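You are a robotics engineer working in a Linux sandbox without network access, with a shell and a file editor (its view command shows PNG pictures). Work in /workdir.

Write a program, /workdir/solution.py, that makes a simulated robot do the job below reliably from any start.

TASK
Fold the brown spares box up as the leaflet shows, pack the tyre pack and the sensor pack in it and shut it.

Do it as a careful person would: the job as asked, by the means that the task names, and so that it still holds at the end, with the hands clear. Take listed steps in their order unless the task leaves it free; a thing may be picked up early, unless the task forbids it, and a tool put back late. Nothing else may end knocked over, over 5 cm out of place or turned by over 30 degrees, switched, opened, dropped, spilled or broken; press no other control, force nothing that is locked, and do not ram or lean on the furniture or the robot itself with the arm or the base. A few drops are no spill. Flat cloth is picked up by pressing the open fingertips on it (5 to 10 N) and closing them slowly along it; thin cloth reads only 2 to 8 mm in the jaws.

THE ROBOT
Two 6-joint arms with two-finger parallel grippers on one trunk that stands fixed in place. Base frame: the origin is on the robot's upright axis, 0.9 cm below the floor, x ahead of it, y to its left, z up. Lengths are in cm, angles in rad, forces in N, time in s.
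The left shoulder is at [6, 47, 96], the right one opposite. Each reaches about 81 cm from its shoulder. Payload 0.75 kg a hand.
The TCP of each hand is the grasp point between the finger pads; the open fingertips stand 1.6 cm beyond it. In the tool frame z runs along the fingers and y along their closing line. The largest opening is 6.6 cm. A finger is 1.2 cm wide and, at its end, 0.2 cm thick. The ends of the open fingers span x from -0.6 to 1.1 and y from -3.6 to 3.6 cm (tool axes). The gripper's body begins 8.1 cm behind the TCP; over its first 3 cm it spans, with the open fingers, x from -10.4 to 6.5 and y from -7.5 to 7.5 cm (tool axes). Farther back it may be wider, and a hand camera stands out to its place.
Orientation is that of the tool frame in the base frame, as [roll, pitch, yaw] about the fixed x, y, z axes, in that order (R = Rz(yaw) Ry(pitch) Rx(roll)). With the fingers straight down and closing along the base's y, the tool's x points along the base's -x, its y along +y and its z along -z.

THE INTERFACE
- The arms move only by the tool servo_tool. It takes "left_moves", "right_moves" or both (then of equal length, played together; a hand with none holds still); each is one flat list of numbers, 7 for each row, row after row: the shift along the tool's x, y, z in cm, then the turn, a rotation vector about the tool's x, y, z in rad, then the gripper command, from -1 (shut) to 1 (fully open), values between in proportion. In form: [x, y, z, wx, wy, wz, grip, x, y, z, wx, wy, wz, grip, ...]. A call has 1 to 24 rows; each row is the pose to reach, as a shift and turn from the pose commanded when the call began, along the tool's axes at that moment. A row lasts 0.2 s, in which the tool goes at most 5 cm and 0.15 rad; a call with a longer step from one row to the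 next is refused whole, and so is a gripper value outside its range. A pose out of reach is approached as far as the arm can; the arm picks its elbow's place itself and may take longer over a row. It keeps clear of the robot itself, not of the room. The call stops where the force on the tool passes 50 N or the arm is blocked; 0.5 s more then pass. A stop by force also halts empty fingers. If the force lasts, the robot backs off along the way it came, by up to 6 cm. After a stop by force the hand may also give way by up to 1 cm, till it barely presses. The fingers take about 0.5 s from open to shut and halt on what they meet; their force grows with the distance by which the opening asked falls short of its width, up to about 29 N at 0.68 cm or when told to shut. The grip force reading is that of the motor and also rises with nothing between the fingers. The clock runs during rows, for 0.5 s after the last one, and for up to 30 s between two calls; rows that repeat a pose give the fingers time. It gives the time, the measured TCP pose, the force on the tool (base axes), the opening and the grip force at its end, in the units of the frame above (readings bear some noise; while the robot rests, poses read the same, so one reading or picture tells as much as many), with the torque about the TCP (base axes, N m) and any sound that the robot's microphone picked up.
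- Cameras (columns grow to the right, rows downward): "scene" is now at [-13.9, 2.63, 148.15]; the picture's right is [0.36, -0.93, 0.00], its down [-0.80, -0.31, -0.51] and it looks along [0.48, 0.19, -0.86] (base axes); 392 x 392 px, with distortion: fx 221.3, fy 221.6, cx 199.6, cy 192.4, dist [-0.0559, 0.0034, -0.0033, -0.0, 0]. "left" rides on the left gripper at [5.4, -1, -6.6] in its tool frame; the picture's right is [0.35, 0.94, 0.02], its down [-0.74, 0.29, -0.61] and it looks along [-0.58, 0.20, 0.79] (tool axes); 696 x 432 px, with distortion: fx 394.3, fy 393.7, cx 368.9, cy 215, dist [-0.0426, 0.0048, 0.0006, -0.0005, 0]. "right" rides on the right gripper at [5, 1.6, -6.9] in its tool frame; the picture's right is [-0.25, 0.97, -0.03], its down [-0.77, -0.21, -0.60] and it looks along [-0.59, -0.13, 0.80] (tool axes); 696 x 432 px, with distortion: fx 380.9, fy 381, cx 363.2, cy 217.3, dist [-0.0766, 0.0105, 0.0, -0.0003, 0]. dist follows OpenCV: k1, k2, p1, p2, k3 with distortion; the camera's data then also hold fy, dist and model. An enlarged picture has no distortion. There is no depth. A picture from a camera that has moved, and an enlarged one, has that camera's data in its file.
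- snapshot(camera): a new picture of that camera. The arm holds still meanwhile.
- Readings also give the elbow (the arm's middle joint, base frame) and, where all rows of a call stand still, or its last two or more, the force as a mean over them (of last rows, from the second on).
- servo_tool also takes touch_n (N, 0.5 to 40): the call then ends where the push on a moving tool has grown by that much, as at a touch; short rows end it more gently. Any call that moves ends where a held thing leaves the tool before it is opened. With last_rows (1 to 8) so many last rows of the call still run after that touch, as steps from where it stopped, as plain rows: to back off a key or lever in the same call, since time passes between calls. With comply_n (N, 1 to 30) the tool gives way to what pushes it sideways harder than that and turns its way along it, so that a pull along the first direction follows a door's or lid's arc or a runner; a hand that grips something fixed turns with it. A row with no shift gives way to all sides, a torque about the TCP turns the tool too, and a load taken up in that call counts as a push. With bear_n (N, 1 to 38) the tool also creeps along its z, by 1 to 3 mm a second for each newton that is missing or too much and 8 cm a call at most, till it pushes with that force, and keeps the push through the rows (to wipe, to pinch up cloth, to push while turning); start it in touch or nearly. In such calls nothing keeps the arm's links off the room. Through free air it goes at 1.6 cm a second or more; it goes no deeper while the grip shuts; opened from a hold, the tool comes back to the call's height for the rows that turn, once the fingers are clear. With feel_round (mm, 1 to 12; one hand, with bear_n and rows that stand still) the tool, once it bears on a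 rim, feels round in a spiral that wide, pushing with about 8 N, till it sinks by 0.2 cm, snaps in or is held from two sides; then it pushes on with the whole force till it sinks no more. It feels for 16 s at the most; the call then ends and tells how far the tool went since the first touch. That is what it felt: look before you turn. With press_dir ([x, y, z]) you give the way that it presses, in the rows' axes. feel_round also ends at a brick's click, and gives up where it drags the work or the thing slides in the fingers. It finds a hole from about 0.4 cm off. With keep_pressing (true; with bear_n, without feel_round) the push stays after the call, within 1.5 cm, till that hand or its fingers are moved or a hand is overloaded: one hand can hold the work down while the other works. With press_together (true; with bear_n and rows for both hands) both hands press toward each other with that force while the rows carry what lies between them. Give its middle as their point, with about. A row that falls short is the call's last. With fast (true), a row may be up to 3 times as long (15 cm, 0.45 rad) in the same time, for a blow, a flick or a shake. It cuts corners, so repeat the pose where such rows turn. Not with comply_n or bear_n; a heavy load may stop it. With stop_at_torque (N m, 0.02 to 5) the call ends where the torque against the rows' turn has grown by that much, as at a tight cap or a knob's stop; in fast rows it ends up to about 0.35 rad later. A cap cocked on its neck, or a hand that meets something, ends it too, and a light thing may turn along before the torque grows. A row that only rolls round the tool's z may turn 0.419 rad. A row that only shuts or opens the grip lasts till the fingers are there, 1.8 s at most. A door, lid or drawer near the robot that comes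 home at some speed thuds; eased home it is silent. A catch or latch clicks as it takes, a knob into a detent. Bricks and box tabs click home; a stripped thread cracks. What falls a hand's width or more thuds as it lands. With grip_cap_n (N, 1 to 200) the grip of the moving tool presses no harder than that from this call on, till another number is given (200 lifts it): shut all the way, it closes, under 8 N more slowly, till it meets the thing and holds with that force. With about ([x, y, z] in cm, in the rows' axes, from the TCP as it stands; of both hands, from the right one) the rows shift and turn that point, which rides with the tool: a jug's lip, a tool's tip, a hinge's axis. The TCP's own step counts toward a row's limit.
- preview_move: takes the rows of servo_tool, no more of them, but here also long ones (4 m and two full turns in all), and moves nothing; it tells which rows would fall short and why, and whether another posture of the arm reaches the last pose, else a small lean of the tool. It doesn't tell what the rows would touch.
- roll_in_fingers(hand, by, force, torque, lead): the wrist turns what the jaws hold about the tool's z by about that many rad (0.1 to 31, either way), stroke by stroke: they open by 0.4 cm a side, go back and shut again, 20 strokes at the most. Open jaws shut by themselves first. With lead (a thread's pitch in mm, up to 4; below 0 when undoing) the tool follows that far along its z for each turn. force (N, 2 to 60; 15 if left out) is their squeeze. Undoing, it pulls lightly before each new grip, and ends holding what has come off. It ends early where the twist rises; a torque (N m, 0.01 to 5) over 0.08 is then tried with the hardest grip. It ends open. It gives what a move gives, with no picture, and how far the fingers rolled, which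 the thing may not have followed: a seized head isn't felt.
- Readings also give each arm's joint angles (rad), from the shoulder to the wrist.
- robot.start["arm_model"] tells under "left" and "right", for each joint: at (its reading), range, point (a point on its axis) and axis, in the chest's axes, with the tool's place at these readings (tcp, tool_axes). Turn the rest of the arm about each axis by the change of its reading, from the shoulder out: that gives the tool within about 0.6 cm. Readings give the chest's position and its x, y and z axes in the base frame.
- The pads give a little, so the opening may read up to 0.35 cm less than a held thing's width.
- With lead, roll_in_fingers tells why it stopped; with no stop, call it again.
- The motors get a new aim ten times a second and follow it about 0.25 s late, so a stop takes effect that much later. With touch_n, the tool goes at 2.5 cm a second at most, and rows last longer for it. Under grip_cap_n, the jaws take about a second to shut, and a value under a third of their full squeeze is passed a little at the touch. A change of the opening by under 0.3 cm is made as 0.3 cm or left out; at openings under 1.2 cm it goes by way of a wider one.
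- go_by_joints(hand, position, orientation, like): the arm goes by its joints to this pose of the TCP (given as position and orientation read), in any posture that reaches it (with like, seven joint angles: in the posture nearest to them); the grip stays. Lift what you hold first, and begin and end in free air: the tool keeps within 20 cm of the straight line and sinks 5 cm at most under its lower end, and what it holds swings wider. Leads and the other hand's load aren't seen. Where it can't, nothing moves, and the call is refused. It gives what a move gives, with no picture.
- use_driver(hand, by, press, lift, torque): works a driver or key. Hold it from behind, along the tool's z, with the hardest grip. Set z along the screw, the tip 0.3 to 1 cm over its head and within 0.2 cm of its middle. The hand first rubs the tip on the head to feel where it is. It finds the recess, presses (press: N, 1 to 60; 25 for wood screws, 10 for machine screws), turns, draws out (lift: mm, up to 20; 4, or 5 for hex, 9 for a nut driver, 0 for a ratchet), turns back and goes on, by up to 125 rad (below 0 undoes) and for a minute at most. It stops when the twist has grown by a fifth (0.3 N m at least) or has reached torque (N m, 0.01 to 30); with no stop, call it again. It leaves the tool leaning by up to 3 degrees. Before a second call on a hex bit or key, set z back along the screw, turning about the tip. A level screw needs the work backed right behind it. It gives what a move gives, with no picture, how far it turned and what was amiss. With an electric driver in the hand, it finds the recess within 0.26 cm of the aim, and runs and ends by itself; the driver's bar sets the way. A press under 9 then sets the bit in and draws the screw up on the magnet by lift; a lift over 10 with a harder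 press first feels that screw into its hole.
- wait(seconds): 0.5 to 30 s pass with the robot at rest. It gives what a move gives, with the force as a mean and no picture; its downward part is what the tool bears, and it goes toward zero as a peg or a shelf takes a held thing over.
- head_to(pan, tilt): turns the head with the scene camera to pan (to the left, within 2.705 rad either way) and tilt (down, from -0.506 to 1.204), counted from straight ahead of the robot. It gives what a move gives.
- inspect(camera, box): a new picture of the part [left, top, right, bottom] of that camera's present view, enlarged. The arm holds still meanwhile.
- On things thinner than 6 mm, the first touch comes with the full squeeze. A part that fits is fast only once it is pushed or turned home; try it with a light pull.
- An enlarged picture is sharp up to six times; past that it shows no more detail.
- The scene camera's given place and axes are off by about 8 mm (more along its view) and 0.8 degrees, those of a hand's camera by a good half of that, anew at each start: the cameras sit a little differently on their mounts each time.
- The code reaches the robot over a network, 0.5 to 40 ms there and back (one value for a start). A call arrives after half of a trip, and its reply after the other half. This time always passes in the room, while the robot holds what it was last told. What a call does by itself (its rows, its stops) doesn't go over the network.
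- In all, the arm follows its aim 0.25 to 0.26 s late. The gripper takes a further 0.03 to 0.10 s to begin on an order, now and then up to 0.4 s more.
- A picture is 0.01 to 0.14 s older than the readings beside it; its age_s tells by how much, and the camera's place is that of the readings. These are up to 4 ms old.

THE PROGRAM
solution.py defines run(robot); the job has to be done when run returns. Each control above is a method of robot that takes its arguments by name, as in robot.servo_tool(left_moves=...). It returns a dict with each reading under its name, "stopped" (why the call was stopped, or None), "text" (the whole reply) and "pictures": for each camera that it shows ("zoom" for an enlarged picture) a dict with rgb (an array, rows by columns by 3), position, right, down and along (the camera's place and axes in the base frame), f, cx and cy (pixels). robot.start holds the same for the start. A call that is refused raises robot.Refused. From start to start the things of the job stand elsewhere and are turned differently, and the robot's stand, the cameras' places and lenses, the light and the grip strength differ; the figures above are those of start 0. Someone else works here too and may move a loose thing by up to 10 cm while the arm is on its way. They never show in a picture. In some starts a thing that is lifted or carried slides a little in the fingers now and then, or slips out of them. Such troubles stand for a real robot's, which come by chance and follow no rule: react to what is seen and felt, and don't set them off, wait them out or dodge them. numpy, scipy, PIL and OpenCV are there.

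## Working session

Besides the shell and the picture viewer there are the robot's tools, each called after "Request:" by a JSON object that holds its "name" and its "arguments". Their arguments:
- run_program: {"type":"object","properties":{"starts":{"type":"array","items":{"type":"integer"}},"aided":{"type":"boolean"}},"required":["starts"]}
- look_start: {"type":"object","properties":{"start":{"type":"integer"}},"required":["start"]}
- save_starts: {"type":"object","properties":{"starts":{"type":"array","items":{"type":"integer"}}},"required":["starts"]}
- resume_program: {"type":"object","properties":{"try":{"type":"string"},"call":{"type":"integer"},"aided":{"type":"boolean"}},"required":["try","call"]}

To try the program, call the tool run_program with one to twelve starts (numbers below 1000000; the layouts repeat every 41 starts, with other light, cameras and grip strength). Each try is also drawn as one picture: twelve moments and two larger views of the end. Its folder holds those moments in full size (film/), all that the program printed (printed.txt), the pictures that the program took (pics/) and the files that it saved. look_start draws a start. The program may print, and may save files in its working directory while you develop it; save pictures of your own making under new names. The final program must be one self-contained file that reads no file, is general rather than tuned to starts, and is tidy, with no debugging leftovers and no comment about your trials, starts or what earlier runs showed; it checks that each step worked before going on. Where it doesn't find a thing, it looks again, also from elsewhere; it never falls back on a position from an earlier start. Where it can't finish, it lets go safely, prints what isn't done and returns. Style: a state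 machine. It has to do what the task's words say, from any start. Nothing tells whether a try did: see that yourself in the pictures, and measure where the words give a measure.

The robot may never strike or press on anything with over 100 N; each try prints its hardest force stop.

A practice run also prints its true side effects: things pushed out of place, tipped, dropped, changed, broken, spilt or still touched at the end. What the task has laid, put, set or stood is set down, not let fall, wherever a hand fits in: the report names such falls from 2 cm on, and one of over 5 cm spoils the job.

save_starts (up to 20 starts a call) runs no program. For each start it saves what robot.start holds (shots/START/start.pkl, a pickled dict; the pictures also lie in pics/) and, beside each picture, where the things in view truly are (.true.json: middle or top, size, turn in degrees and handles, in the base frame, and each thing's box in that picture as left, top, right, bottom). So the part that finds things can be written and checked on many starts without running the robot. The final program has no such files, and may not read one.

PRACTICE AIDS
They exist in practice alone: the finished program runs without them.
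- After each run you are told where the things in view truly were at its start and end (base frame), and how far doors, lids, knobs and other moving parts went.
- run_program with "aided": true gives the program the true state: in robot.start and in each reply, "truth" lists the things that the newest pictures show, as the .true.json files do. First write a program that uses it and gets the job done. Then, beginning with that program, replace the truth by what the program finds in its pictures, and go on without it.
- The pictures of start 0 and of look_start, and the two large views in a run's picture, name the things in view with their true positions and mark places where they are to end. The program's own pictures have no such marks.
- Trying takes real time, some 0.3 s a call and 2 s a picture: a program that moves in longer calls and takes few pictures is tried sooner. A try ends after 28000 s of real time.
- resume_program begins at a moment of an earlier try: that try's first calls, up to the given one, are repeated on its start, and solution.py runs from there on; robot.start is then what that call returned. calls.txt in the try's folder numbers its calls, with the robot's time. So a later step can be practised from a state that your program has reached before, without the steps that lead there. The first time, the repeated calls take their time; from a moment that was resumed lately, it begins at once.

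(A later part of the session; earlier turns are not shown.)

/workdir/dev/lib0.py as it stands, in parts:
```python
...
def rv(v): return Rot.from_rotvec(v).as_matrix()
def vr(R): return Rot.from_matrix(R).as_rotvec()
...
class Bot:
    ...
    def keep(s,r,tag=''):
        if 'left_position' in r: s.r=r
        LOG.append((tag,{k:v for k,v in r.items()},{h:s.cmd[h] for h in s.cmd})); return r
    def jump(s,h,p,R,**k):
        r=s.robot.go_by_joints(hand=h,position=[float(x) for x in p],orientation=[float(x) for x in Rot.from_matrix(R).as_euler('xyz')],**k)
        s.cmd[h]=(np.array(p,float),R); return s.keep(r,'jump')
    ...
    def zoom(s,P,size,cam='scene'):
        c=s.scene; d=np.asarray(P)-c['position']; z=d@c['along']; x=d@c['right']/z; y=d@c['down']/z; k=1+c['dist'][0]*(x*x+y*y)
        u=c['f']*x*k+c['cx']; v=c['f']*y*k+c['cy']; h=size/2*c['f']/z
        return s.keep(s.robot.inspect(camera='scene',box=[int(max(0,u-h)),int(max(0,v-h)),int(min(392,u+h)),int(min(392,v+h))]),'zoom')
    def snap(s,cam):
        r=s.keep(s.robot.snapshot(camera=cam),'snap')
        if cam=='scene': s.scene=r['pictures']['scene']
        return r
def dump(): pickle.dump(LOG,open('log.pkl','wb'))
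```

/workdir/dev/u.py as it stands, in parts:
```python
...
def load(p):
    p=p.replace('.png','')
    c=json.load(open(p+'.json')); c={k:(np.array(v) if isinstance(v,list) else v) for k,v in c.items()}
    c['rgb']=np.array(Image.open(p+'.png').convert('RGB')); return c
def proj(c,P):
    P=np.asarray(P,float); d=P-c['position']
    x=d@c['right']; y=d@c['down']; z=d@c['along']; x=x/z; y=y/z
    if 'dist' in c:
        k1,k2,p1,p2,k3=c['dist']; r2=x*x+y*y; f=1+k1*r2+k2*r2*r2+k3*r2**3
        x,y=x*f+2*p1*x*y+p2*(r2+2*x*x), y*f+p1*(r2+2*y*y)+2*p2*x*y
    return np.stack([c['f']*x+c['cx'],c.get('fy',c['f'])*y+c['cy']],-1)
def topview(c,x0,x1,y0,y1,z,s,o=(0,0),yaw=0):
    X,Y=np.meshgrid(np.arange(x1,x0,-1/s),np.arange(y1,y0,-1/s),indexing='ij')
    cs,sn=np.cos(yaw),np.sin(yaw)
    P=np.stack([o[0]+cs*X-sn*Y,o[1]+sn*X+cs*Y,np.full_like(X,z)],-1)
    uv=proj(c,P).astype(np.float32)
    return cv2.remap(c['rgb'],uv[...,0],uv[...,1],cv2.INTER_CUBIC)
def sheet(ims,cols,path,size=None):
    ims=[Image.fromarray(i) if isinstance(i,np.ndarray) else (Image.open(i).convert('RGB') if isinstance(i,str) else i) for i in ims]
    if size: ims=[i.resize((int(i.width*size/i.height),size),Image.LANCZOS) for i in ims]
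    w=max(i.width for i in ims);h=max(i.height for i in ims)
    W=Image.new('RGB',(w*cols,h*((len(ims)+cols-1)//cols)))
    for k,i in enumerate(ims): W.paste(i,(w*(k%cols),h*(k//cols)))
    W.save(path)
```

View /tmp/a.png

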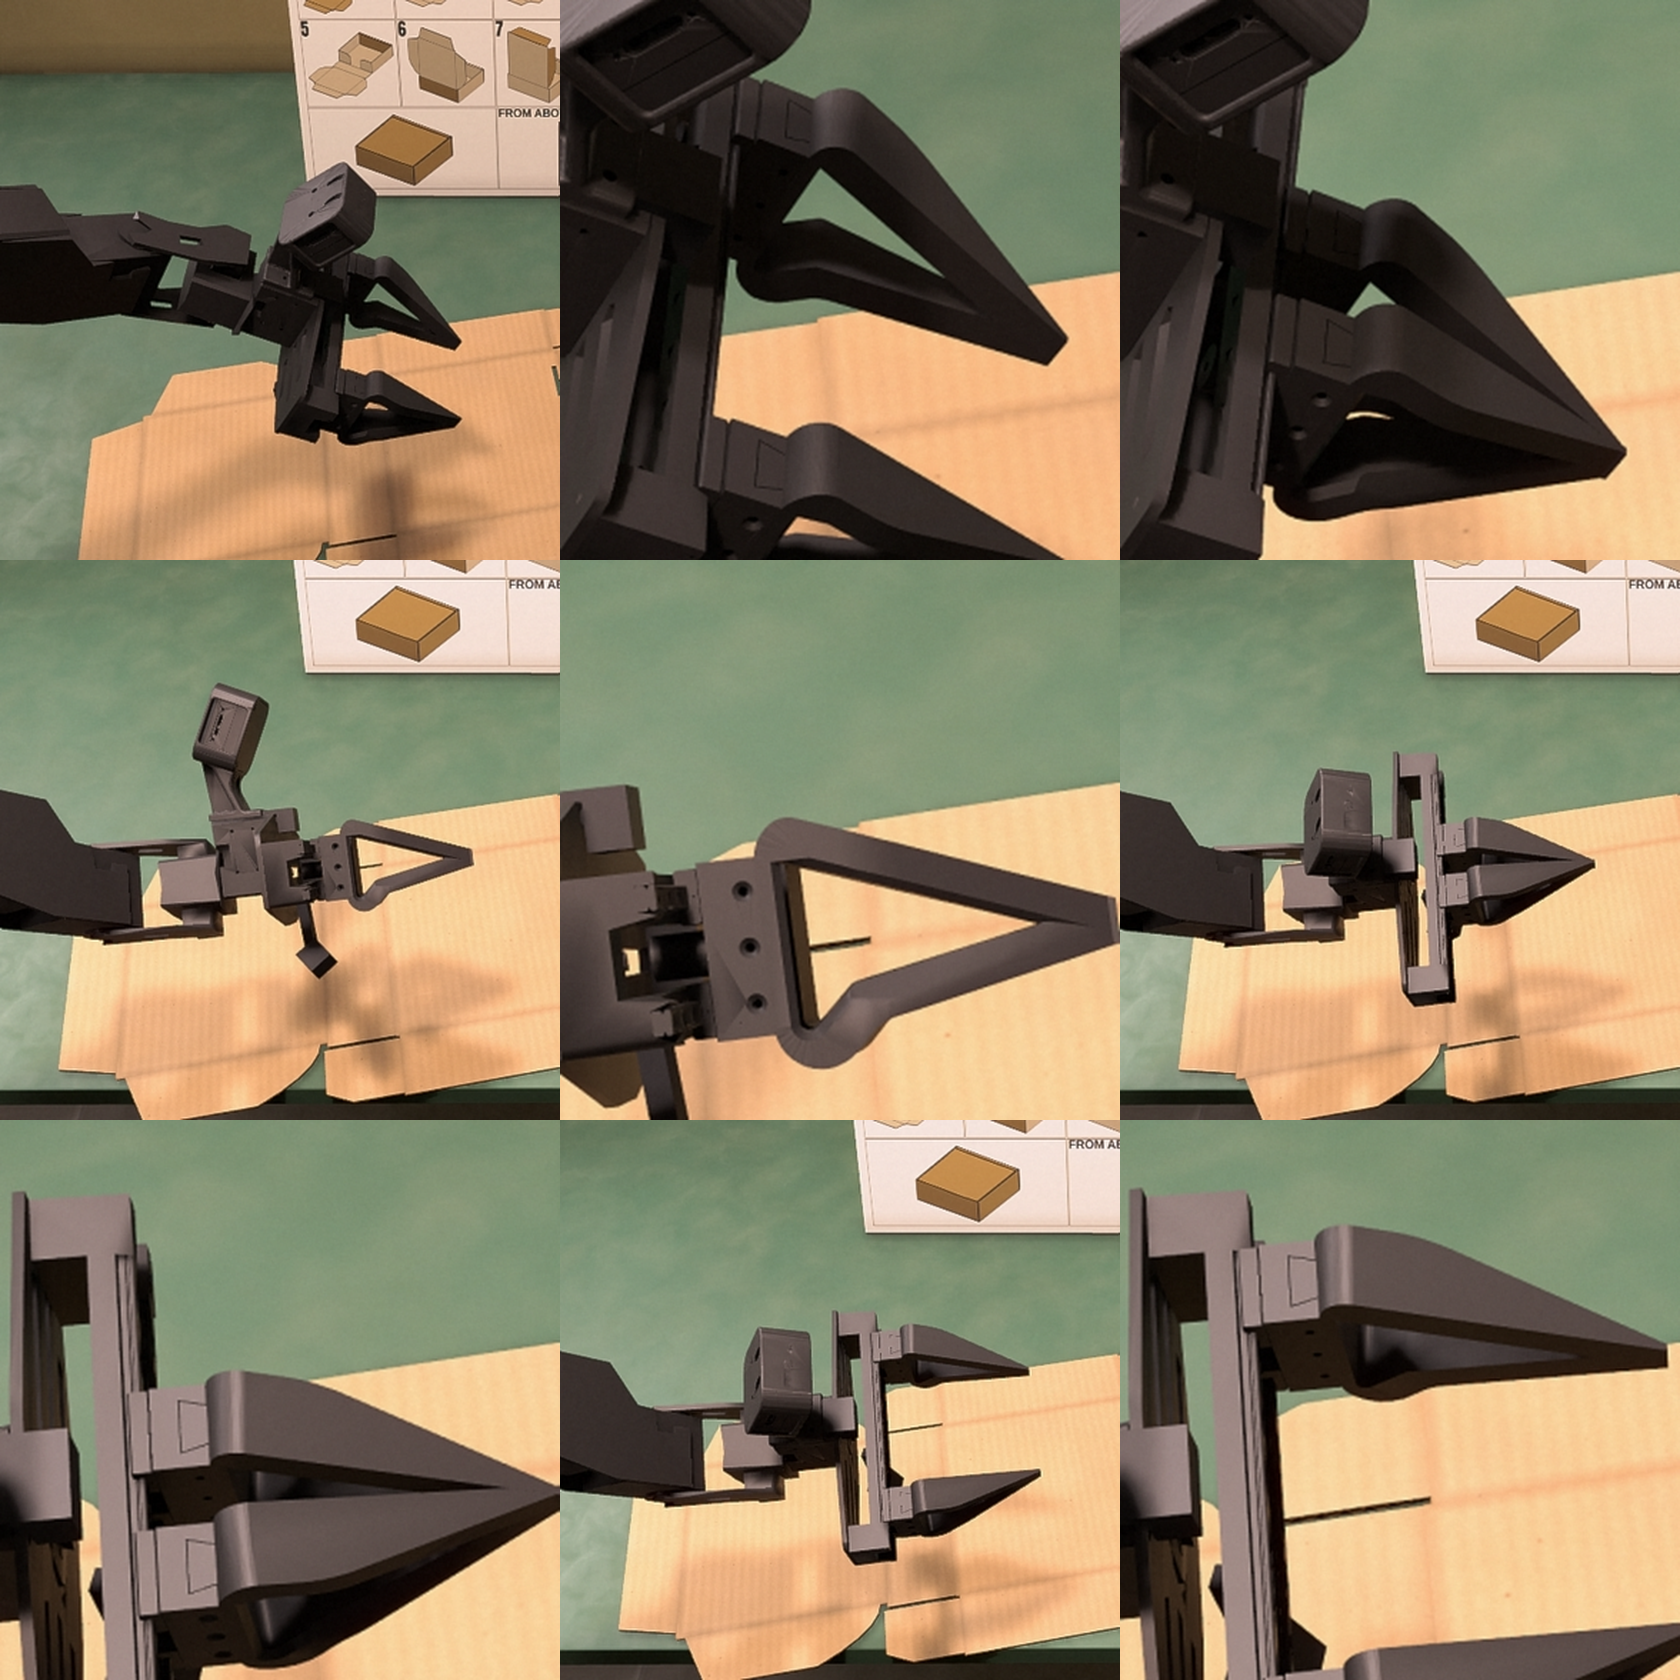

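View /tmp/b.png

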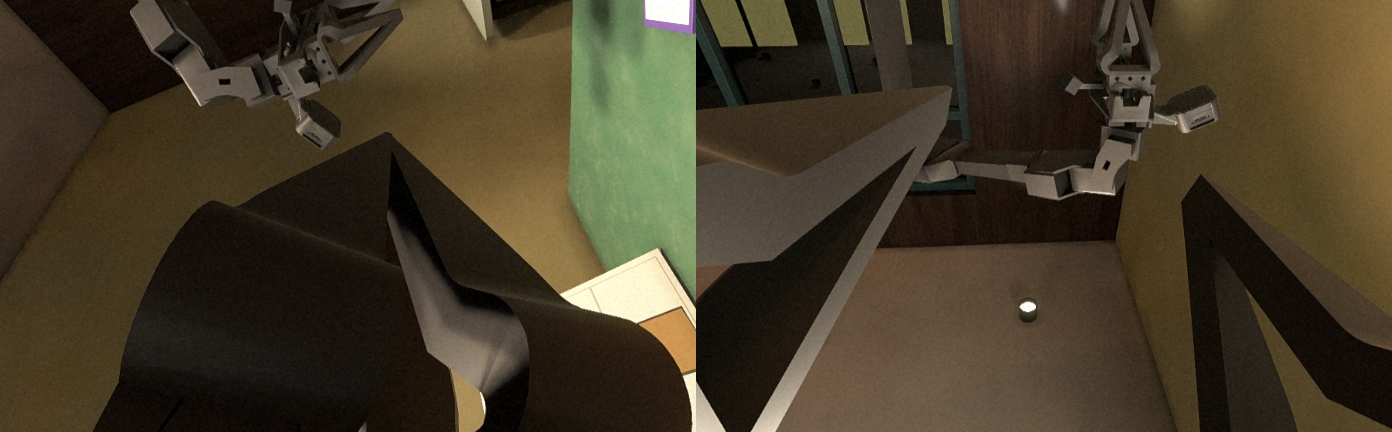

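```bash
cd /workdir; cat >> dev/lib0.py <<'E'
SIDE={'left':1,'right':-1}
def Rz(a): return rv([0,0,a])
def Ry(a): return rv([0,a,0])
LIM=np.array([[-3.054,3.054],[-1.815,1.221],[.035,3.106],[-3.054,3.054],[-1.832,2.199],[-3.054,3.054]])
def fk(h,q,full=False):
    m=-SIDE[h]; S=np.array([6,47*SIDE[h],96.])
    R1=Rz(m*q[0]); R2=R1@Ry(q[1]); E=S+R2@[6,0,30]; R3=R2@Ry(q[2]); W=E+R3@[0,0,30]
    R4=R3@Rz(m*q[3]); R5=R4@Ry(q[4]); R=R5@Rz(m*q[5]); p=W+R@[0,0,20]
    if full: return p,R,[S,S,E,W,W,W],[m*R1[:,2],R1[:,1],R1[:,1],m*R3[:,2],R4[:,1],m*R5[:,2]]
    return p,R
def ik(h,p,R,flip=False):
    m=-SIDE[h]; d=np.asarray(p)-R[:,2]*20-[6,47*SIDE[h],96.]; az=np.arctan2(d[1],d[0]); r=np.hypot(d[0],d[1]); D=np.linalg.norm(d); L=np.hypot(6,30)
    c=(D*D-L*L-900)/(60*L)
    if abs(c)>1: return None
    e=np.arccos(c); q2=np.arctan2(r,d[2])-np.arctan2(30*np.sin(e),L+30*c)-np.arctan2(6,30); q3=e+np.arctan2(6,30)
    M=(Rz(az)@Ry(q2+q3)).T@R; s=-1 if flip else 1
    return np.array([m*az,q2,q3,m*np.arctan2(s*M[1,2],s*M[0,2]),s*np.arccos(np.clip(M[2,2],-1,1)),m*np.arctan2(s*M[2,1],-s*M[2,0])])
def q6(r,h): return np.delete(np.array(r[h+'_joint angles']),2)
def q7(q): return [float(x) for x in np.insert(q,2,0)]
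def okq(q,m=.05): return q is not None and (q>LIM[:,0]+m).all() and (q<LIM[:,1]-m).all()
def aim(az,tilt,roll=0):
    "fingers tilted from straight down toward azimuth az; degrees"
    az,tilt,roll=np.radians([az,tilt,roll]); return Rz(az)@Ry(np.pi-tilt)@Rz(roll)
E
cd dev; python3 -c "
from lib0 import *
L=pickle.load(open('../runs/003_start18/log.pkl','rb'))
for t,r,c in L:
  if t in('jump','go'):
    for h in SIDE:
        p,R=fk(h,q6(r,h)); Rm=Rot.from_euler('xyz',r[h+'_orientation']).as_matrix()
        print(h,p-r[h+'_position'],np.degrees(vr(R@Rm.T)),ik(h,r[h+'_position'],Rm)-q6(r,h))
print(aim(0,0))
"
cd ..; cat > dev/e2.py <<'E'
def run(robot):
    b=Bot(robot); b.scene=robot.start['pictures']['scene']
    T={t['name']:t for t in robot.start['truth']}; B=np.array(T['brown spares box']['centre']); Y=Rz(np.radians(T['brown spares box']['yaw']))
    park={'left':([35,50,105],aim(0,0)),'right':([35,-50,105],aim(0,0))}
    for h in park: b.jump(h,*park[h])
    b.snap('scene'); b.zoom(B+Y@[0,7,0],64)
    for v in (-12,6,24):
        for u in (-6,6): b.zoom(B+Y@[u,v,0],25)
    rng=np.random.default_rng(0)
    for h in SIDE:
        n=0
        while n<22:
            R=aim(-SIDE[h]*rng.uniform(30,120),rng.uniform(0,55),rng.uniform(-170,170))
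            al=R@[-.58,0,.8]
            if al[2]>-.55: continue
            tgt=B+Y@[rng.uniform(-3,3),rng.uniform(-6,12),0]
            p=tgt-al*rng.uniform(20,32)-R@[5.2,0,-6.7]
            q=ik(h,p,R)
            if not okq(q,.1) or q[2]<.6 or q[4]<.3 or p[2]<84 or p[0]>48 or (p-R[:,2]*12)[0]>46 or p[0]<26: continue
            try: b.jump(h,p,R,like=q7(q))
            except robot.Refused as e: print('ref',e); continue
            b.keep(robot.wait(seconds=.5),'wait'); b.snap(h); n+=1
        b.jump(h,*park[h])
    dump()
E
cat dev/lib0.py dev/e2.py > solution.py
```

```text
left [ 0.05 -0.02 -0.02] [ 0.04 -0.02  0.04] [ 0. -0.  0.  0. -0. -0.]
right [ 0.05  0.04 -0.03] [0.01 0.01 0.11] [-0. -0.  0. -0.  0.  0.]
left [-0.   -0.07  0.03] [ 0.   -0.05 -0.04] [-0. -0.  0.  0.  0. -0.]
right [ 0.04  0.03 -0.05] [0.01 0.06 0.11] [ 0. -0.  0. -0.  0.  0.]
left [-0.   -0.08  0.02] [-0.02 -0.06 -0.04] [-0. -0.  0. -0.  0. -0.]
right [ 0.04  0.04 -0.05] [0.01 0.06 0.11] [ 0. -0.  0. -0.  0.  0.]
left [ 0.03 -0.05 -0.06] [ 0.04  0.01 -0.03] [-0. -0.  0.  0.  0.  0.]
right [ 0.04  0.03 -0.05] [0.01 0.06 0.11] [ 0. -0.  0. -0.  0.  0.]
left [ 0.03 -0.06 -0.  ] [ 0.04 -0.08  0.01] [-0. -0.  0. -0.  0.  0.]
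right [ 0.04  0.04 -0.05] [0.01 0.06 0.11] [ 0. -0.  0. -0.  0.  0.]
left [ 0.07 -0.05 -0.01] [-0.  -0.   0.1] [-0. -0.  0. -0.  0.  0.]
right [ 0.04  0.04 -0.05] [0.01 0.06 0.11] [ 0. -0.  0. -0.  0.  0.]
[[-1.  0.  0.]
 [ 0.  1.  0.]
 [-0.  0. -1.]]
```

Request:
{"name": "run_program", "arguments": {"starts": [18], "aided": true}}

```text
start 18: the program ran to its end; ended at 145 s after 144 calls; force stops 0; side effects: none; picture: runs/004_start18/film.png
truly, at the start (base frame, cm): brown spares box middle [39.9, 3.4, 74.7], turned 6.0 degrees; tyre pack middle [34.4, -36.0, 75.5], turned -93.0 degrees; brown spares box inside top [39.8, 3.5, 74.9], turned 6.0 degrees; sensor pack middle [40.4, -24.4, 75.4], turned 104.0 degrees; brown spares box back wall middle [38.7, 14.6, 74.7], turned to -0.0 degrees (shut 90.0, open 0.0); brown spares box left side middle [28.6, 2.2, 74.7], turned to 0.0 degrees (shut 90.0, open 0.0); brown spares box left back ear middle [27.5, 13.4, 74.7], turned to 0.0 degrees (shut 90.0, open 0.0); brown spares box right side middle [51.1, 4.5, 74.7], turned to -0.0 degrees (shut 90.0, open 0.0); brown spares box front wall middle [41.0, -7.9, 74.7], turned to -0.0 degrees (shut 90.0, open 0.0); brown spares box left front ear middle [29.8, -9.0, 74.7], turned to -0.0 degrees (shut 90.0, open 0.0); brown spares box right back ear middle [49.9, 15.7, 74.7], turned to 0.0 degrees (shut 90.0, open 0.0); brown spares box lid middle [37.6, 25.4, 74.7], turned to 0.0 degrees (shut 90.0, open 0.0); brown spares box left lid wing middle [27.4, 24.7, 74.7], turned to 0.0 degrees (shut 90.0, open 0.0); brown spares box wall top middle [41.3, -10.9, 74.7], turned to -0.0 degrees (shut 90.0, open 0.0); brown spares box inner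 wall middle [41.6, -13.8, 74.7], turned to -0.0 degrees (shut 90.0, open 0.0); brown spares box right front ear middle [52.2, -6.7, 74.7], turned to -0.0 degrees (shut 90.0, open 0.0)
truly, at the end (base frame, cm): brown spares box middle [39.9, 3.4, 74.7], turned 6.0 degrees; tyre pack middle [34.4, -36.0, 75.5], turned -93.0 degrees; brown spares box inside top [39.8, 3.5, 74.9], turned 6.0 degrees; sensor pack middle [40.4, -24.4, 75.4], turned 104.0 degrees; brown spares box lid flap middle [36.5, 35.7, 74.7], turned to 0.0 degrees (shut 90.0, open 0.0); brown spares box lid middle [37.6, 25.4, 74.7], turned to 0.0 degrees (shut 90.0, open 0.0); brown spares box right lid wing middle [47.8, 26.8, 74.7], turned to 0.0 degrees (shut 90.0, open 0.0); brown spares box left lid wing middle [27.4, 24.7, 74.7], turned to 0.0 degrees (shut 90.0, open 0.0)
truly, parts that move: brown spares box back wall turns from 90 (shut) to 0 (open) degrees: -0 at the start, -0 to -0 on the way, -0 at the end; brown spares box left side turns from 90 (shut) to 0 (open) degrees: 0 at the start, 0 to 0 on the way, 0 at the end; brown spares box left back ear turns from 90 (shut) to 0 (open) degrees: 0 at the start, 0 to 0 on the way, 0 at the end; brown spares box right side turns from 90 (shut) to 0 (open) degrees: -0 at the start, -0 to -0 on the way, -0 at the end; brown spares box front wall turns from 90 (shut) to 0 (open) degrees: -0 at the start, -0 to -0 on the way, -0 at the end; brown spares box left front ear turns from 90 (shut) to 0 (open) degrees: -0 at the start, -0 to -0 on the way, -0 at the end; brown spares box right back ear turns from 90 (shut) to 0 (open) degrees: 0 at the start, 0 to 0 on the way, 0 at the end; brown spares box lid turns from 90 (shut) to 0 (open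) degrees: 0 at the start, 0 to 0 on the way, 0 at the end
```

```bash
cd /workdir/dev; cat > t1.py <<'E'
from u import *
from lib0 import *
L=pickle.load(open('../runs/004_start18/log.pkl','rb'))
Z=[r['pictures']['zoom'] for t,r,c in L if t=='zoom']
T={}
for t,r,c in L:
    for x in r.get('truth',[]): T[x['name']]=x
B=np.array(T['brown spares box']['centre']); Y=Rz(np.radians(5.9))
for n,x in T.items():
    if 'pivot' in x: print(n[17:],'c',Y.T@(x['centre']-B),'piv',Y.T@(x['pivot']-B),'h',[Y.T@(h-B) for h in x.get('handles',[])],x['axis'],x['shut_open'])
acc=0;w=0
for c in Z[1:]:
    im=topview(c,-16,16,-23,37,74.9,28,B[:2],np.radians(5.9)).astype(float); m=cv2.erode((im.sum(2)>0).astype(np.uint8),np.ones((7,7)))[...,None]; acc=acc+im*m; w=w+m
im=(acc/np.maximum(w,1)).astype(np.uint8)
Image.fromarray(im).save('/tmp/rect.png')
for x in range(-15,16,5): cv2.putText(im,str(x),(2,int((16-x)*28)+4),0,.4,(0,0,255))
for y in range(-20,37,5): cv2.putText(im,str(y),(int((37-y)*28)-5,10),0,.4,(0,0,255))
Image.fromarray(im).save('/tmp/a.png')
sheet([r['pictures'][h]['rgb'] for h in SIDE for t,r,c in L if t=='snap' and h in r['pictures']][::3],4,'/tmp/b.png',216)
E
python3 t1.py
```

```text
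lid flap c [-0.06 32.48  0.  ] piv [ 0.01 30.26  0.  ] h [array([-0.02, 33.88,  0.  ])] [0.99, 0.1, 0.0] [90.0, 0.0]
inner wall c [ -0.08 -17.28   0.  ] piv [ -0.11 -14.67   0.  ] h [array([ -0.06, -19.09,   0.  ])] [-0.99, -0.1, 0.0] [90.0, 0.0]
wall top c [ -0.08 -14.37   0.  ] piv [ -0.04 -13.97   0.  ] h [] [-0.99, -0.1, 0.0] [90.0, 0.0]
lid c [-0.03 22.12  0.  ] piv [-0.07 13.88  0.  ] h [] [0.99, 0.1, 0.0] [90.0, 0.0]
front wall c [ -0.07 -11.35   0.  ] piv [-0.1  -8.74  0.  ] h [] [-0.99, -0.1, 0.0] [90.0, 0.0]
left front ear c [-11.32 -11.3    0.  ] piv [-11.42  -8.37   0.  ] h [array([-10.34, -13.51,   0.  ])] [-0.99, -0.1, 0.0] [90.0, 0.0]
right lid wing c [10.26 22.46  0.  ] piv [ 8.21 22.07  0.  ] h [array([11.9, 23.7,  0. ])] [0.1, -0.99, 0.0] [90.0, 0.0]
left lid wing c [-10.24  22.47   0.  ] piv [-8.28 22.07  0.  ] h [array([-11.93,  23.65,   0.  ])] [-0.1, 0.99, 0.0] [90.0, 0.0]
right front ear c [ 11.2  -11.31   0.  ] piv [11.3  -8.41  0.  ] h [array([ 10.86, -13.59,   0.  ])] [-0.99, -0.1, 0.0] [90.0, 0.0]
left side c [-11.36  -0.03   0.  ] piv [-8.75 -0.    0.  ] h [] [-0.1, 0.99, 0.0] [90.0, 0.0]
left back ear c [-11.31  11.22   0.  ] piv [-11.41   8.32   0.  ] h [array([-10.26,  13.53,   0.  ])] [0.99, 0.1, 0.0] [90.0, 0.0]
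back wall c [-0.04 11.26  0.  ] piv [-0.01  8.65  0.  ] h [] [0.99, 0.1, 0.0] [90.0, 0.0]
right side c [11.25 -0.06  0.  ] piv [ 8.64 -0.09  0.  ] h [] [0.1, -0.99, 0.0] [90.0, 0.0]
right back ear c [11.21 11.21  0.  ] piv [11.31  8.28  0.  ] h [array([10.84, 13.46,  0.  ])] [0.99, 0.1, 0.0] [90.0, 0.0]
```

View /tmp/a.png

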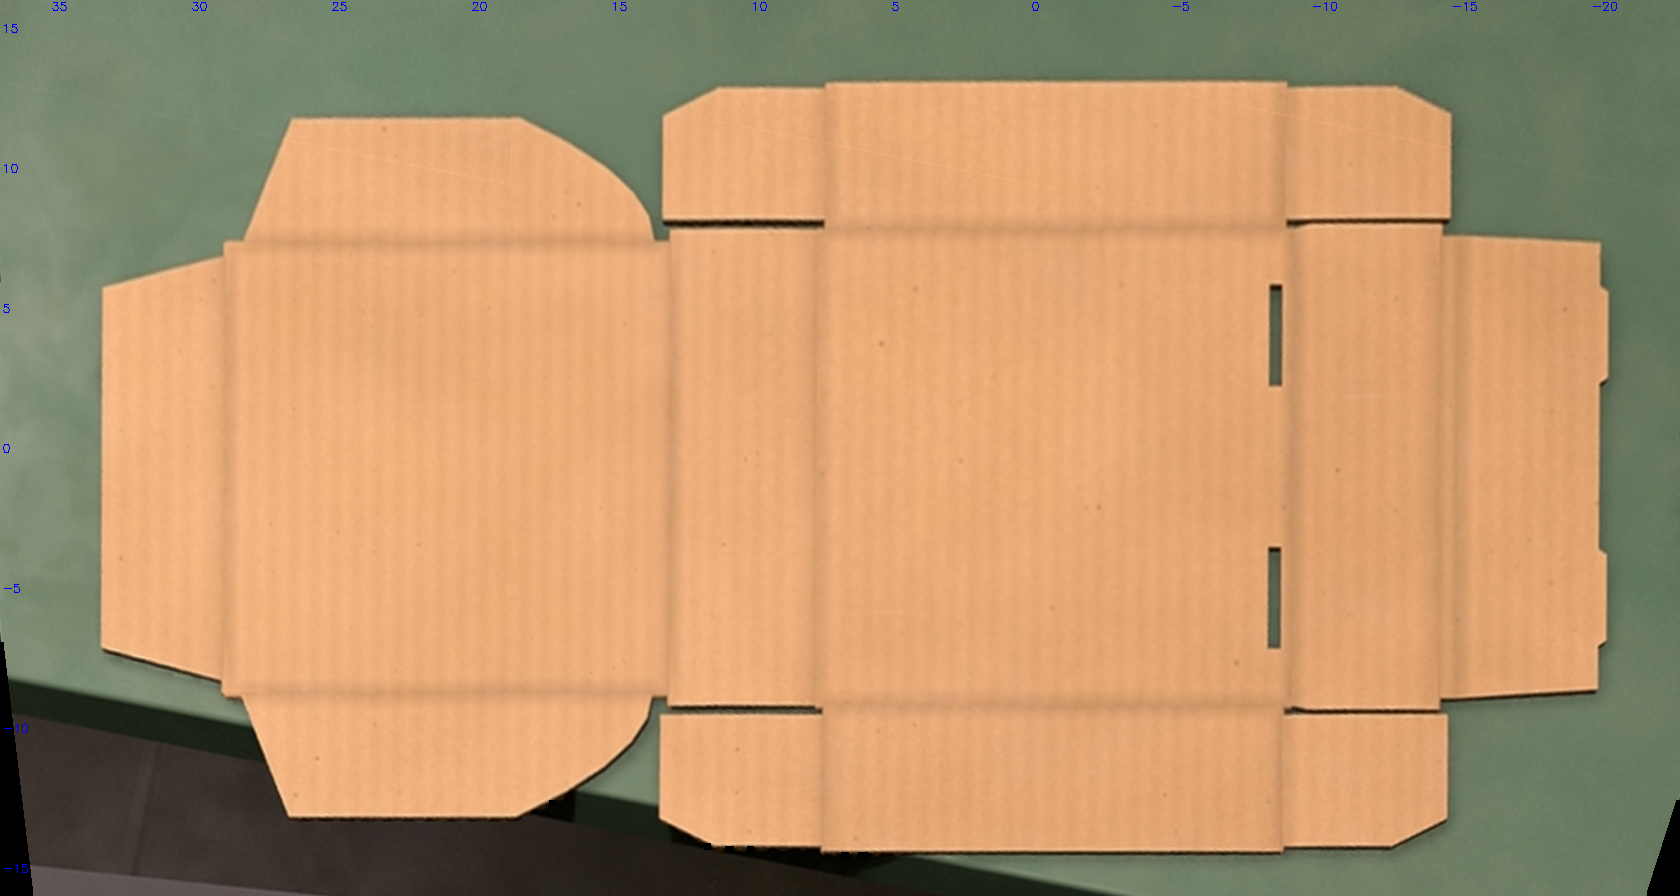

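View /tmp/b.png

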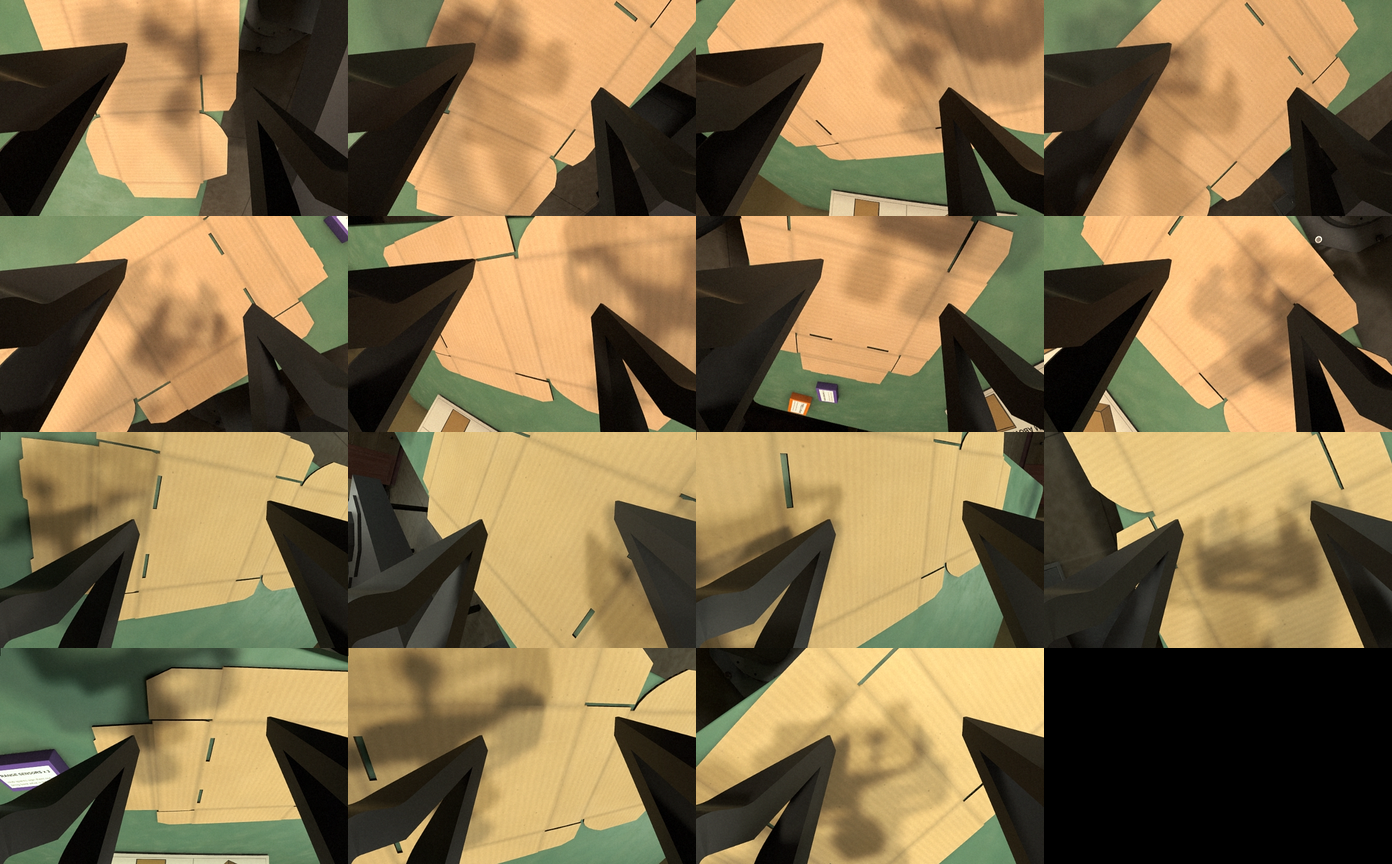

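```bash
cd /workdir/dev; cat > fit0.py <<'E'
from u import *
from lib0 import *
from scipy.optimize import least_squares
HALF=[(0,34.5),(6.5,34.5),(7.67,30.2),(8.2,30.2),(8.2,29.4),(12.62,27.7),(12.62,19.45),(11.1,16.5),(10.0,15.35),(9.15,14.75),(8.2,14.55),(8.2,13.95),(8.62,13.95),(8.62,8.3),(8.97,8.3),(8.97,14.25),(12.75,14.25),(13.73,12.35),(13.73,8.3),(13.92,8.3),(13.92,-8.3),(13.73,-8.3),(13.73,-12.35),(12.75,-14.25),(8.97,-14.25),(8.97,-8.3),(8.77,-8.3),(8.77,-13.97),(8.35,-13.97),(8.35,-14.65),(8.08,-19.67),(6.5,-19.67),(6.3,-19.97),(3.2,-19.97),(3.0,-19.67),(0,-19.67)]
SLOT=[(2.93,-7.72),(2.93,-8.16),(6.55,-8.16),(6.55,-7.72),(2.93,-7.72)]
def samples(d=.35):
    P=[];N=[];thin=[]
    for poly in (HALF,SLOT):
        for a,b in zip(poly[:-1],poly[1:]):
            a=np.array(a,float);b=np.array(b,float);l=np.linalg.norm(b-a)
            if l<.8: continue
            t=(b-a)/l;n=np.array([-t[1],t[0]])
            th=poly is SLOT or (a[0]==b[0] and 8.5<a[0]<9)
            for s in np.arange(.3,l-.25,d):
                for m in (1,-1): P.append([*((a+t*s)*[m,1]),0]);N.append([*(n*[m,1]),0]);thin.append(th)
    return np.array(P),np.array(N),np.array(thin)
P,N,THIN=samples()
def camR(c): 
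    U,_,V=np.linalg.svd(np.stack([c['right'],c['down'],c['along']],1)); return U@V
def setcam(c,p,R): d=dict(c); d.update(position=p,right=R[:,0],down=R[:,1],along=R[:,2]); return d
def fit(c,B,Y,ranges=(60,40,25,12,6,4,3)):
    rgb=cv2.GaussianBlur(c['rgb'].astype(np.float32),(0,0),.7); r,g,b=rgb.transpose(2,0,1)
    card=((r>g*1.03)&(r>b*1.35)&(r>70)).astype(np.float32); green=((g>r*1.05)&(g>35)).astype(np.float32)
    W=P@Y.T+B; WN=N@Y.T; p=c['position'].copy(); R=camR(c)
    for rg in ranges:
        cc=setcam(c,p,R); uv=proj(cc,W); t=proj(cc,W+np.cross([0,0,1],WN)*.05)-uv; n=np.stack([t[:,1],-t[:,0]],1); n/=np.linalg.norm(n,axis=1)[:,None]; n*=np.sign(((proj(cc,W+WN*.05)-uv)*n).sum(1))[:,None]
        loc=(W-p)@R
        ok=(loc[:,2]>3)&(np.hypot(loc[:,0],loc[:,1])<1.25*loc[:,2])&(uv[:,0]>5)&(uv[:,1]>5)&(uv[:,0]<r.shape[1]-5)&(uv[:,1]<r.shape[0]-5)
        if rg>10: ok&=~THIN
        s=np.arange(-rg-8,rg+8.1,.5); X=(uv[:,None]+n[:,None]*s[None,:,None]).astype(np.float32)
        pr=lambda im: cv2.remap(im,X[...,0],X[...,1],cv2.INTER_LINEAR)
        Rr,C,G=pr(r),pr(card),pr(green)
        sc=(np.roll(Rr,2,1)-np.roll(Rr,-2,1))/(np.roll(Rr,2,1)+10)*np.roll(C,5,1)*np.maximum(np.roll(G,-14,1),np.maximum(np.roll(G,-6,1),THIN[:,None]))
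        sc[:,np.abs(s)>rg]=0; k=(sc*(1-.3*np.abs(s)/rg)).argmax(1); i=np.arange(len(k)); ok&=sc[i,k]>.12
        a,bb,d=sc[i,k-1],sc[i,k],sc[i,k+1]; off=s[k]+.25*np.clip((a-d)/(a-2*bb+d-1e-9),-1,1); tg=uv+n*off[:,None]
        if ok.sum()<15: return None
        f=lambda x: ((proj(setcam(c,p+x[:3],R@rv(x[3:]/50)),W[ok])-tg[ok])*n[ok]).sum(1)
        pri=lambda x: np.r_[f(x),(p+x[:3]-c['position'])*(rg/3 if rg>10 else .01)]
        o=least_squares(pri,np.zeros(6),loss='cauchy',f_scale=max(.6,rg/6)); p=p+o.x[:3]; R=R@rv(o.x[3:]/50)
    e=f(np.zeros(6)); J=o.jac; sd=np.sqrt(np.diag(np.linalg.inv(J.T@J)))
    return p,R,ok.sum(),np.median(np.abs(e)),sd
if __name__=='__main__':
    import sys
    L=pickle.load(open(sys.argv[1]+'/log.pkl','rb'))
    for t,r,c in L:
        for x in r.get('truth',[]):
            if x['name']=='brown spares box': B=np.array(x['centre'])+[0,0,.15]; Y=Rz(np.radians(x['yaw']))
    out=[]
    for t,r,cm in L:
        for h,c in r['pictures'].items():
            if h=='scene' : continue
            if h=='zoom' and c['f']>800: continue
            o=fit(c,B,Y)
            if o is None: print('fail'); continue
            p,R,n,e,sd=o
            if h=='zoom': print(h,p-c['position'],np.degrees(vr(R@camR(c).T)),n,e,sd); continue
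            pt=np.array(r[h+'_position']); Rt=Rot.from_euler('xyz',r[h+'_orientation']).as_matrix()
            D=R@camR(c).T; tip=pt+Rt[:,2]*1.6; dt=p+D@(tip-c['position'])-tip
            print(h[0],q6(r,h),'dtip',dt,'dRbase',np.degrees(vr(D)),'tool',Rt.T@dt,np.degrees(Rt.T@vr(D)),n,round(e,2),round(sd[:3].max(),2))
            out.append((h,q6(r,h),pt,Rt,dt,D,n,e,sd))
    pickle.dump(out,open(sys.argv[1]+'/cal.pkl','wb'))
E
python3 fit0.py ../runs/004_start18
```

```text
zoom [ 0.11 -0.16  0.67] [0.37 0.06 0.33] 503 0.11790040695341601 [0.14 0.27 0.15 0.1  0.14 0.04]Traceback (most recent call last):
  File "/workdir/dev/fit0.py", line 57, in <module>
    pt=np.array(r[h+'_position']); Rt=Rot.from_euler('xyz',r[h+'_orientation']).as_matrix()
                ~^^^^^^^^^^^^^^^
KeyError: 'left_position'
```

```bash
cd /workdir/dev; python3 - <<'E'
s=open('fit0.py').read()
s=s.replace("""    for t,r,cm in L:
        for h,c in r['pictures'].items():""","""    for t,r0,cm in L:
        if 'left_position' in r0: r=r0
        for h,c in r0['pictures'].items():""")
s=s.replace("'dRbase',np.degrees(vr(D)),","'dRb',np.degrees(vr(D)).round(1),").replace("np.degrees(Rt.T@vr(D)),n","np.degrees(Rt.T@vr(D)).round(1),n").replace("q6(r,h),'dtip'","q6(r,h).round(1),'dtip'")
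open('fit0.py','w').write(s)
E
python3 fit0.py ../runs/004_start18
```

```text
zoom [ 0.11 -0.16  0.67] [0.37 0.06 0.33] 503 0.11790040695341601 [0.14 0.27 0.15 0.1  0.14 0.04]
l [1.  0.3 1.5 0.1 1.1 2.1] dtip [ 0.53 -0.04 -0.22] dRb [ 1.8 -1.5  1.8] tool [-0.21 -0.49  0.22] [ 1.1 -2.3 -1.4] 186 0.15 0.09
l [0.7 0.7 1.2 0.8 1.2 1.4] dtip [-0.08 -0.08 -0.74] dRb [3.7 0.7 0.8] tool [-0.43  0.1   0.61] [-1.5 -2.8 -2.1] 164 0.12 0.11
l [0.9 0.4 1.6 0.  0.8 2.7] dtip [ 0.42  0.02 -0.  ] dRb [ 1.  -1.2  1.5] tool [ 0.06 -0.41  0.08] [ 1.8 -0.8 -0.8] 113 0.15 0.28
l [0.7 0.6 1.2 0.3 1.1 2.5] dtip [ 0.31  0.24 -0.29] dRb [ 2.1 -0.8  2.1] tool [-0.23 -0.39  0.19] [ 2.  -1.6 -1.6] 173 0.2 0.1
l [0.9 0.4 1.7 0.4 0.8 1.2] dtip [ 0.04 -0.3  -0.2 ] dRb [ 2.3 -0.4  0.9] tool [ 0.07 -0.21  0.29] [-1.5 -1.8 -0.8] 184 0.24 0.12
l [0.6 0.4 2.  1.4 0.5 1.8] dtip [-0.54 -0.35 -0.5 ] dRb [ 1.3  1.5 -0.9] tool [-0.53  0.38  0.48] [-0.3 -2.1 -0.2] 182 0.25 0.1
l [ 0.8  0.3  1.9  0.3  0.7 -0.3] dtip [-0.48 -0.1  -0.12] dRb [ 2.6 -0.1  0.8] tool [ 0.29 -0.39  0.14] [-2.   1.6 -0.7] 184 0.13 0.1
l [1.  0.8 0.8 0.  1.4 2.3] dtip [ 0.6  -0.09 -0.02] dRb [ 1.5 -1.9  2.8] tool [-0.1  -0.6   0.07] [ 1.7 -2.3 -2.3] 255 0.19 0.07
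l [ 0.7  0.1  2.1  0.1  0.3 -2.6] dtip [-0.11 -0.03 -0.19] dRb [ 0.9 -0.2  0.5] tool [-0.18 -0.02  0.12] [1.  0.2 0. ] 202 0.15 0.06
l [0.7 0.4 1.5 0.4 0.7 2.6] dtip [-0.03  0.11 -0.31] dRb [ 1.6 -0.3  1.2] tool [-0.25 -0.07  0.2 ] [ 1.6 -1.1 -0.6] 193 0.15 0.12
l [ 0.5  0.3  2.1  0.6  0.8 -0.2] dtip [-0.46 -0.31 -0.2 ] dRb [2.9 1.  0.3] tool [ 0.38 -0.27  0.37] [-2.6  1.3 -1. ] 143 0.24 0.22
l [0.7 0.4 1.5 0.3 0.9 2.9] dtip [ 0.24  0.23 -0.43] dRb [ 2.2 -0.3  1.3] tool [-0.12 -0.42  0.32] [ 2.1 -1.1 -1. ] 207 0.23 0.07
l [ 1.   0.3  1.7 -0.5  0.6 -2.6] dtip [ 0.17 -0.15  0.28] dRb [-0.2 -1.6  1. ] tool [ 0.34 -0.06 -0.08] [ 1.5  1.1 -0.4] 206 0.12 0.09
l [ 1.2  0.2  1.9 -0.9  0.5 -2.4] dtip [ 0.11 -0.36  0.43] dRb [-1.2 -1.4  0.3] tool [ 0.56 -0.09 -0.1 ] [ 1.   1.5 -0.4] 198 0.12 0.14
l [1.  0.6 1.5 0.1 0.9 1. ] dtip [-0.01 -0.39 -0.14] dRb [ 2.1 -1.1  1.1] tool [ 0.06 -0.34  0.22] [-2.  -1.6 -0.8] 126 0.15 0.07
l [ 0.4  0.1  2.3  0.8  0.8 -0.7] dtip [-0.78 -0.21 -0.19] dRb [ 2.9  1.3 -0.2] tool [ 0.6  -0.43  0.37] [-1.9  2.5 -0.9] 306 0.22 0.04
l [0.7 0.2 1.9 0.3 1.  0.3] dtip [-0.17 -0.09 -0.31] dRb [ 3.2 -0.5  1. ] tool [ 0.11 -0.03  0.35] [-3.1 -0.2 -1.3] 169 0.2 0.07
l [0.8 0.4 1.7 0.3 0.9 0.9] dtip [ 0.02 -0.26 -0.22] dRb [ 2.6 -0.9  1. ] tool [ 0.02 -0.22  0.26] [-2.1 -1.7 -1. ] 183 0.23 0.05
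l [ 0.7  0.4  1.6  0.1  1.  -1. ] dtip [-0.34  0.17 -0.11] dRb [ 3.1 -1.2  1.5] tool [ 0.18 -0.34  0.09] [-1.4  3.1 -1.4] 283 0.22 0.06
l [ 0.7  0.3  1.8  0.1  1.1 -0.3] dtip [-0.17 -0.03 -0.  ] dRb [ 3.2 -1.3  1.7] tool [ 0.06 -0.17  0.01] [-2.8  2.  -1.7] 259 0.21 0.09
l [0.7 0.2 2.1 1.3 0.7 0.3] dtip [-0.73 -0.31 -0.39] dRb [ 2.4  1.5 -0.9] tool [0.51 0.42 0.58] [-2.9  0.2 -0.8] 190 0.09 0.06
l [0.9 0.3 1.8 0.4 0.7 1.1] dtip [-0.07 -0.31 -0.27] dRb [ 2.1 -0.2  0.7] tool [ 0.14 -0.11  0.38] [-1.6 -1.4 -0.5] 150 0.16 0.06
r [1.2 0.6 1.5 0.1 0.6 1.6] dtip [ 0.22 -0.35  0.35] dRb [-0.2  1.1 -0.4] tool [-0.33 -0.03 -0.43] [0.6 0.6 0.8] 137 0.2 0.09
r [0.8 0.5 1.4 0.8 0.8 1.6] dtip [ 0.34 -0.12  0.51] dRb [0.4 1.  0.1] tool [ 0.15  0.37 -0.47] [0.6 0.6 0.6] 244 0.24 0.08
r [ 0.8  0.5  1.5  0.5  1.1 -0. ] dtip [ 0.02 -0.18  0.63] dRb [ 0.4  1.5 -0. ] tool [ 0.08  0.13 -0.64] [-1.1  1.   0.5] 310 0.21 0.03
r [0.9 0.5 1.6 0.2 0.9 0.8] dtip [ 0.03 -0.18  0.49] dRb [ 0.1  1.4 -0.2] tool [-0.   -0.05 -0.52] [-0.2  1.3  0.6] 214 0.13 0.05
r [0.8 0.4 1.8 1.  0.4 1.6] dtip [ 0.38 -0.19  0.49] dRb [ 0.5  1.1 -0.1] tool [ 0.18  0.45 -0.44] [0.7 0.5 0.9] 120 0.2 0.11
r [0.7 0.6 1.6 1.3 0.4 2.2] dtip [0.05 0.56 0.15] dRb [ 0.4  0.9 -0.2] tool [ 0.31 -0.39  0.31] [ 0.5 -0.2  0.9] 51 0.08 2.18
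r [1.  0.8 1.  0.  1.2 2.5] dtip [ 0.33 -0.15  0.43] dRb [-0.2  1.  -0.1] tool [-0.13  0.35 -0.43] [ 1.  -0.1  0.3] 148 0.14 0.16
r [1.1 0.6 1.2 0.2 1.3 0.9] dtip [ 0.08 -0.25  0.44] dRb [-0.1  1.3 -0. ] tool [ 0.   -0.16 -0.49] [-0.1  1.3  0.3] 354 0.21 0.06
r [ 0.7  0.8  1.4  0.9  1.1 -0.2] dtip [ 0.18 -0.24  0.8 ] dRb [0.8 1.4 0. ] tool [ 0.    0.37 -0.78] [-1.3  0.7  0.5] 215 0.2 0.05
r [1.2 0.8 1.  0.  1.2 1.5] dtip [ 0.16 -0.27  0.47] dRb [-0.2  1.3 -0.1] tool [-0.22 -0.12 -0.5 ] [0.5 1.1 0.4] 241 0.15 0.07
r [0.9 0.5 1.7 0.7 0.6 0.1] dtip [ 0.01 -0.19  0.54] dRb [ 0.3  1.5 -0.3] tool [-0.01  0.11 -0.57] [-0.6  1.   1. ] 197 0.22 0.06
r [1.1 1.  0.7 0.  0.9 2.8] dtip [ 0.51 -0.34  0.36] dRb [-0.7  1.1  0. ] tool [-0.06  0.61 -0.36] [ 0.9 -0.9  0.3] 65 0.37 0.24
r [ 1.   0.7  1.1 -0.2  1.  -1.4] dtip [ 0.18 -0.69  0.19] dRb [-0.7  1.5 -0.4] tool [ 0.62  0.31 -0.25] [-1.6 -0.5  0.4] 191 0.17 0.08
r [1.  0.3 1.7 0.3 0.7 1.3] dtip [ 0.14 -0.19  0.35] dRb [-0.   1.1 -0.2] tool [-0.14  0.06 -0.4 ] [0.5 0.8 0.7] 258 0.13 0.08
r [ 1.1  0.3  1.9 -0.1  0.7  0.8] dtip [ 0.04 -0.38  0.29] dRb [-0.2  1.3 -0.6] tool [ 0.03 -0.34 -0.34] [-0.1  1.2  0.7] 266 0.14 0.04
r [ 0.9  0.3  1.8 -0.   0.9 -0.2] dtip [-0.07 -0.41  0.33] dRb [-0.3  1.6 -0.5] tool [ 0.35 -0.11 -0.38] [-1.3  0.9  0.6] 319 0.13 0.03
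r [ 1.2  0.9  0.9 -0.   1.2  1.1] dtip [ 0.08 -0.38  0.35] dRb [-0.3  1.2 -0.3] tool [-0.09 -0.33 -0.4 ] [0.2 1.2 0.4] 238 0.21 0.04
r [1.  0.7 1.4 0.4 0.8 0.3] dtip [ 0.08 -0.36  0.44] dRb [ 0.   1.4 -0.1] tool [ 0.03 -0.14 -0.56] [-0.6  1.1  0.6] 188 0.19 0.03
r [ 1.1  0.6  1.4 -0.4  0.6 -2.3] dtip [ 0.5  -0.6   0.22] dRb [-0.8  0.9 -0.9] tool [ 0.28  0.74 -0.17] [-0.8 -1.1  0.7] 103 0.24 0.14
r [1.1 0.5 1.5 0.  1.1 0.8] dtip [ 0.   -0.24  0.41] dRb [-0.1  1.5 -0.3] tool [ 0.03 -0.2  -0.43] [-0.3  1.4  0.4] 232 0.18 0.06
r [1.  0.9 0.8 0.3 1.1 1.4] dtip [-0.13  3.11  0.54] dRb [-0.3  1.4  0.1] tool [1.41 2.73 0.71] [0.8 1.1 0.4] 76 0.16 0.31
r [ 0.9  0.3  1.9 -0.1  0.7 -0.1] dtip [-0.06 -0.46  0.25] dRb [-0.3  1.6 -0.6] tool [ 0.38 -0.18 -0.31] [-1.2  1.   0.7] 341 0.15 0.03
```

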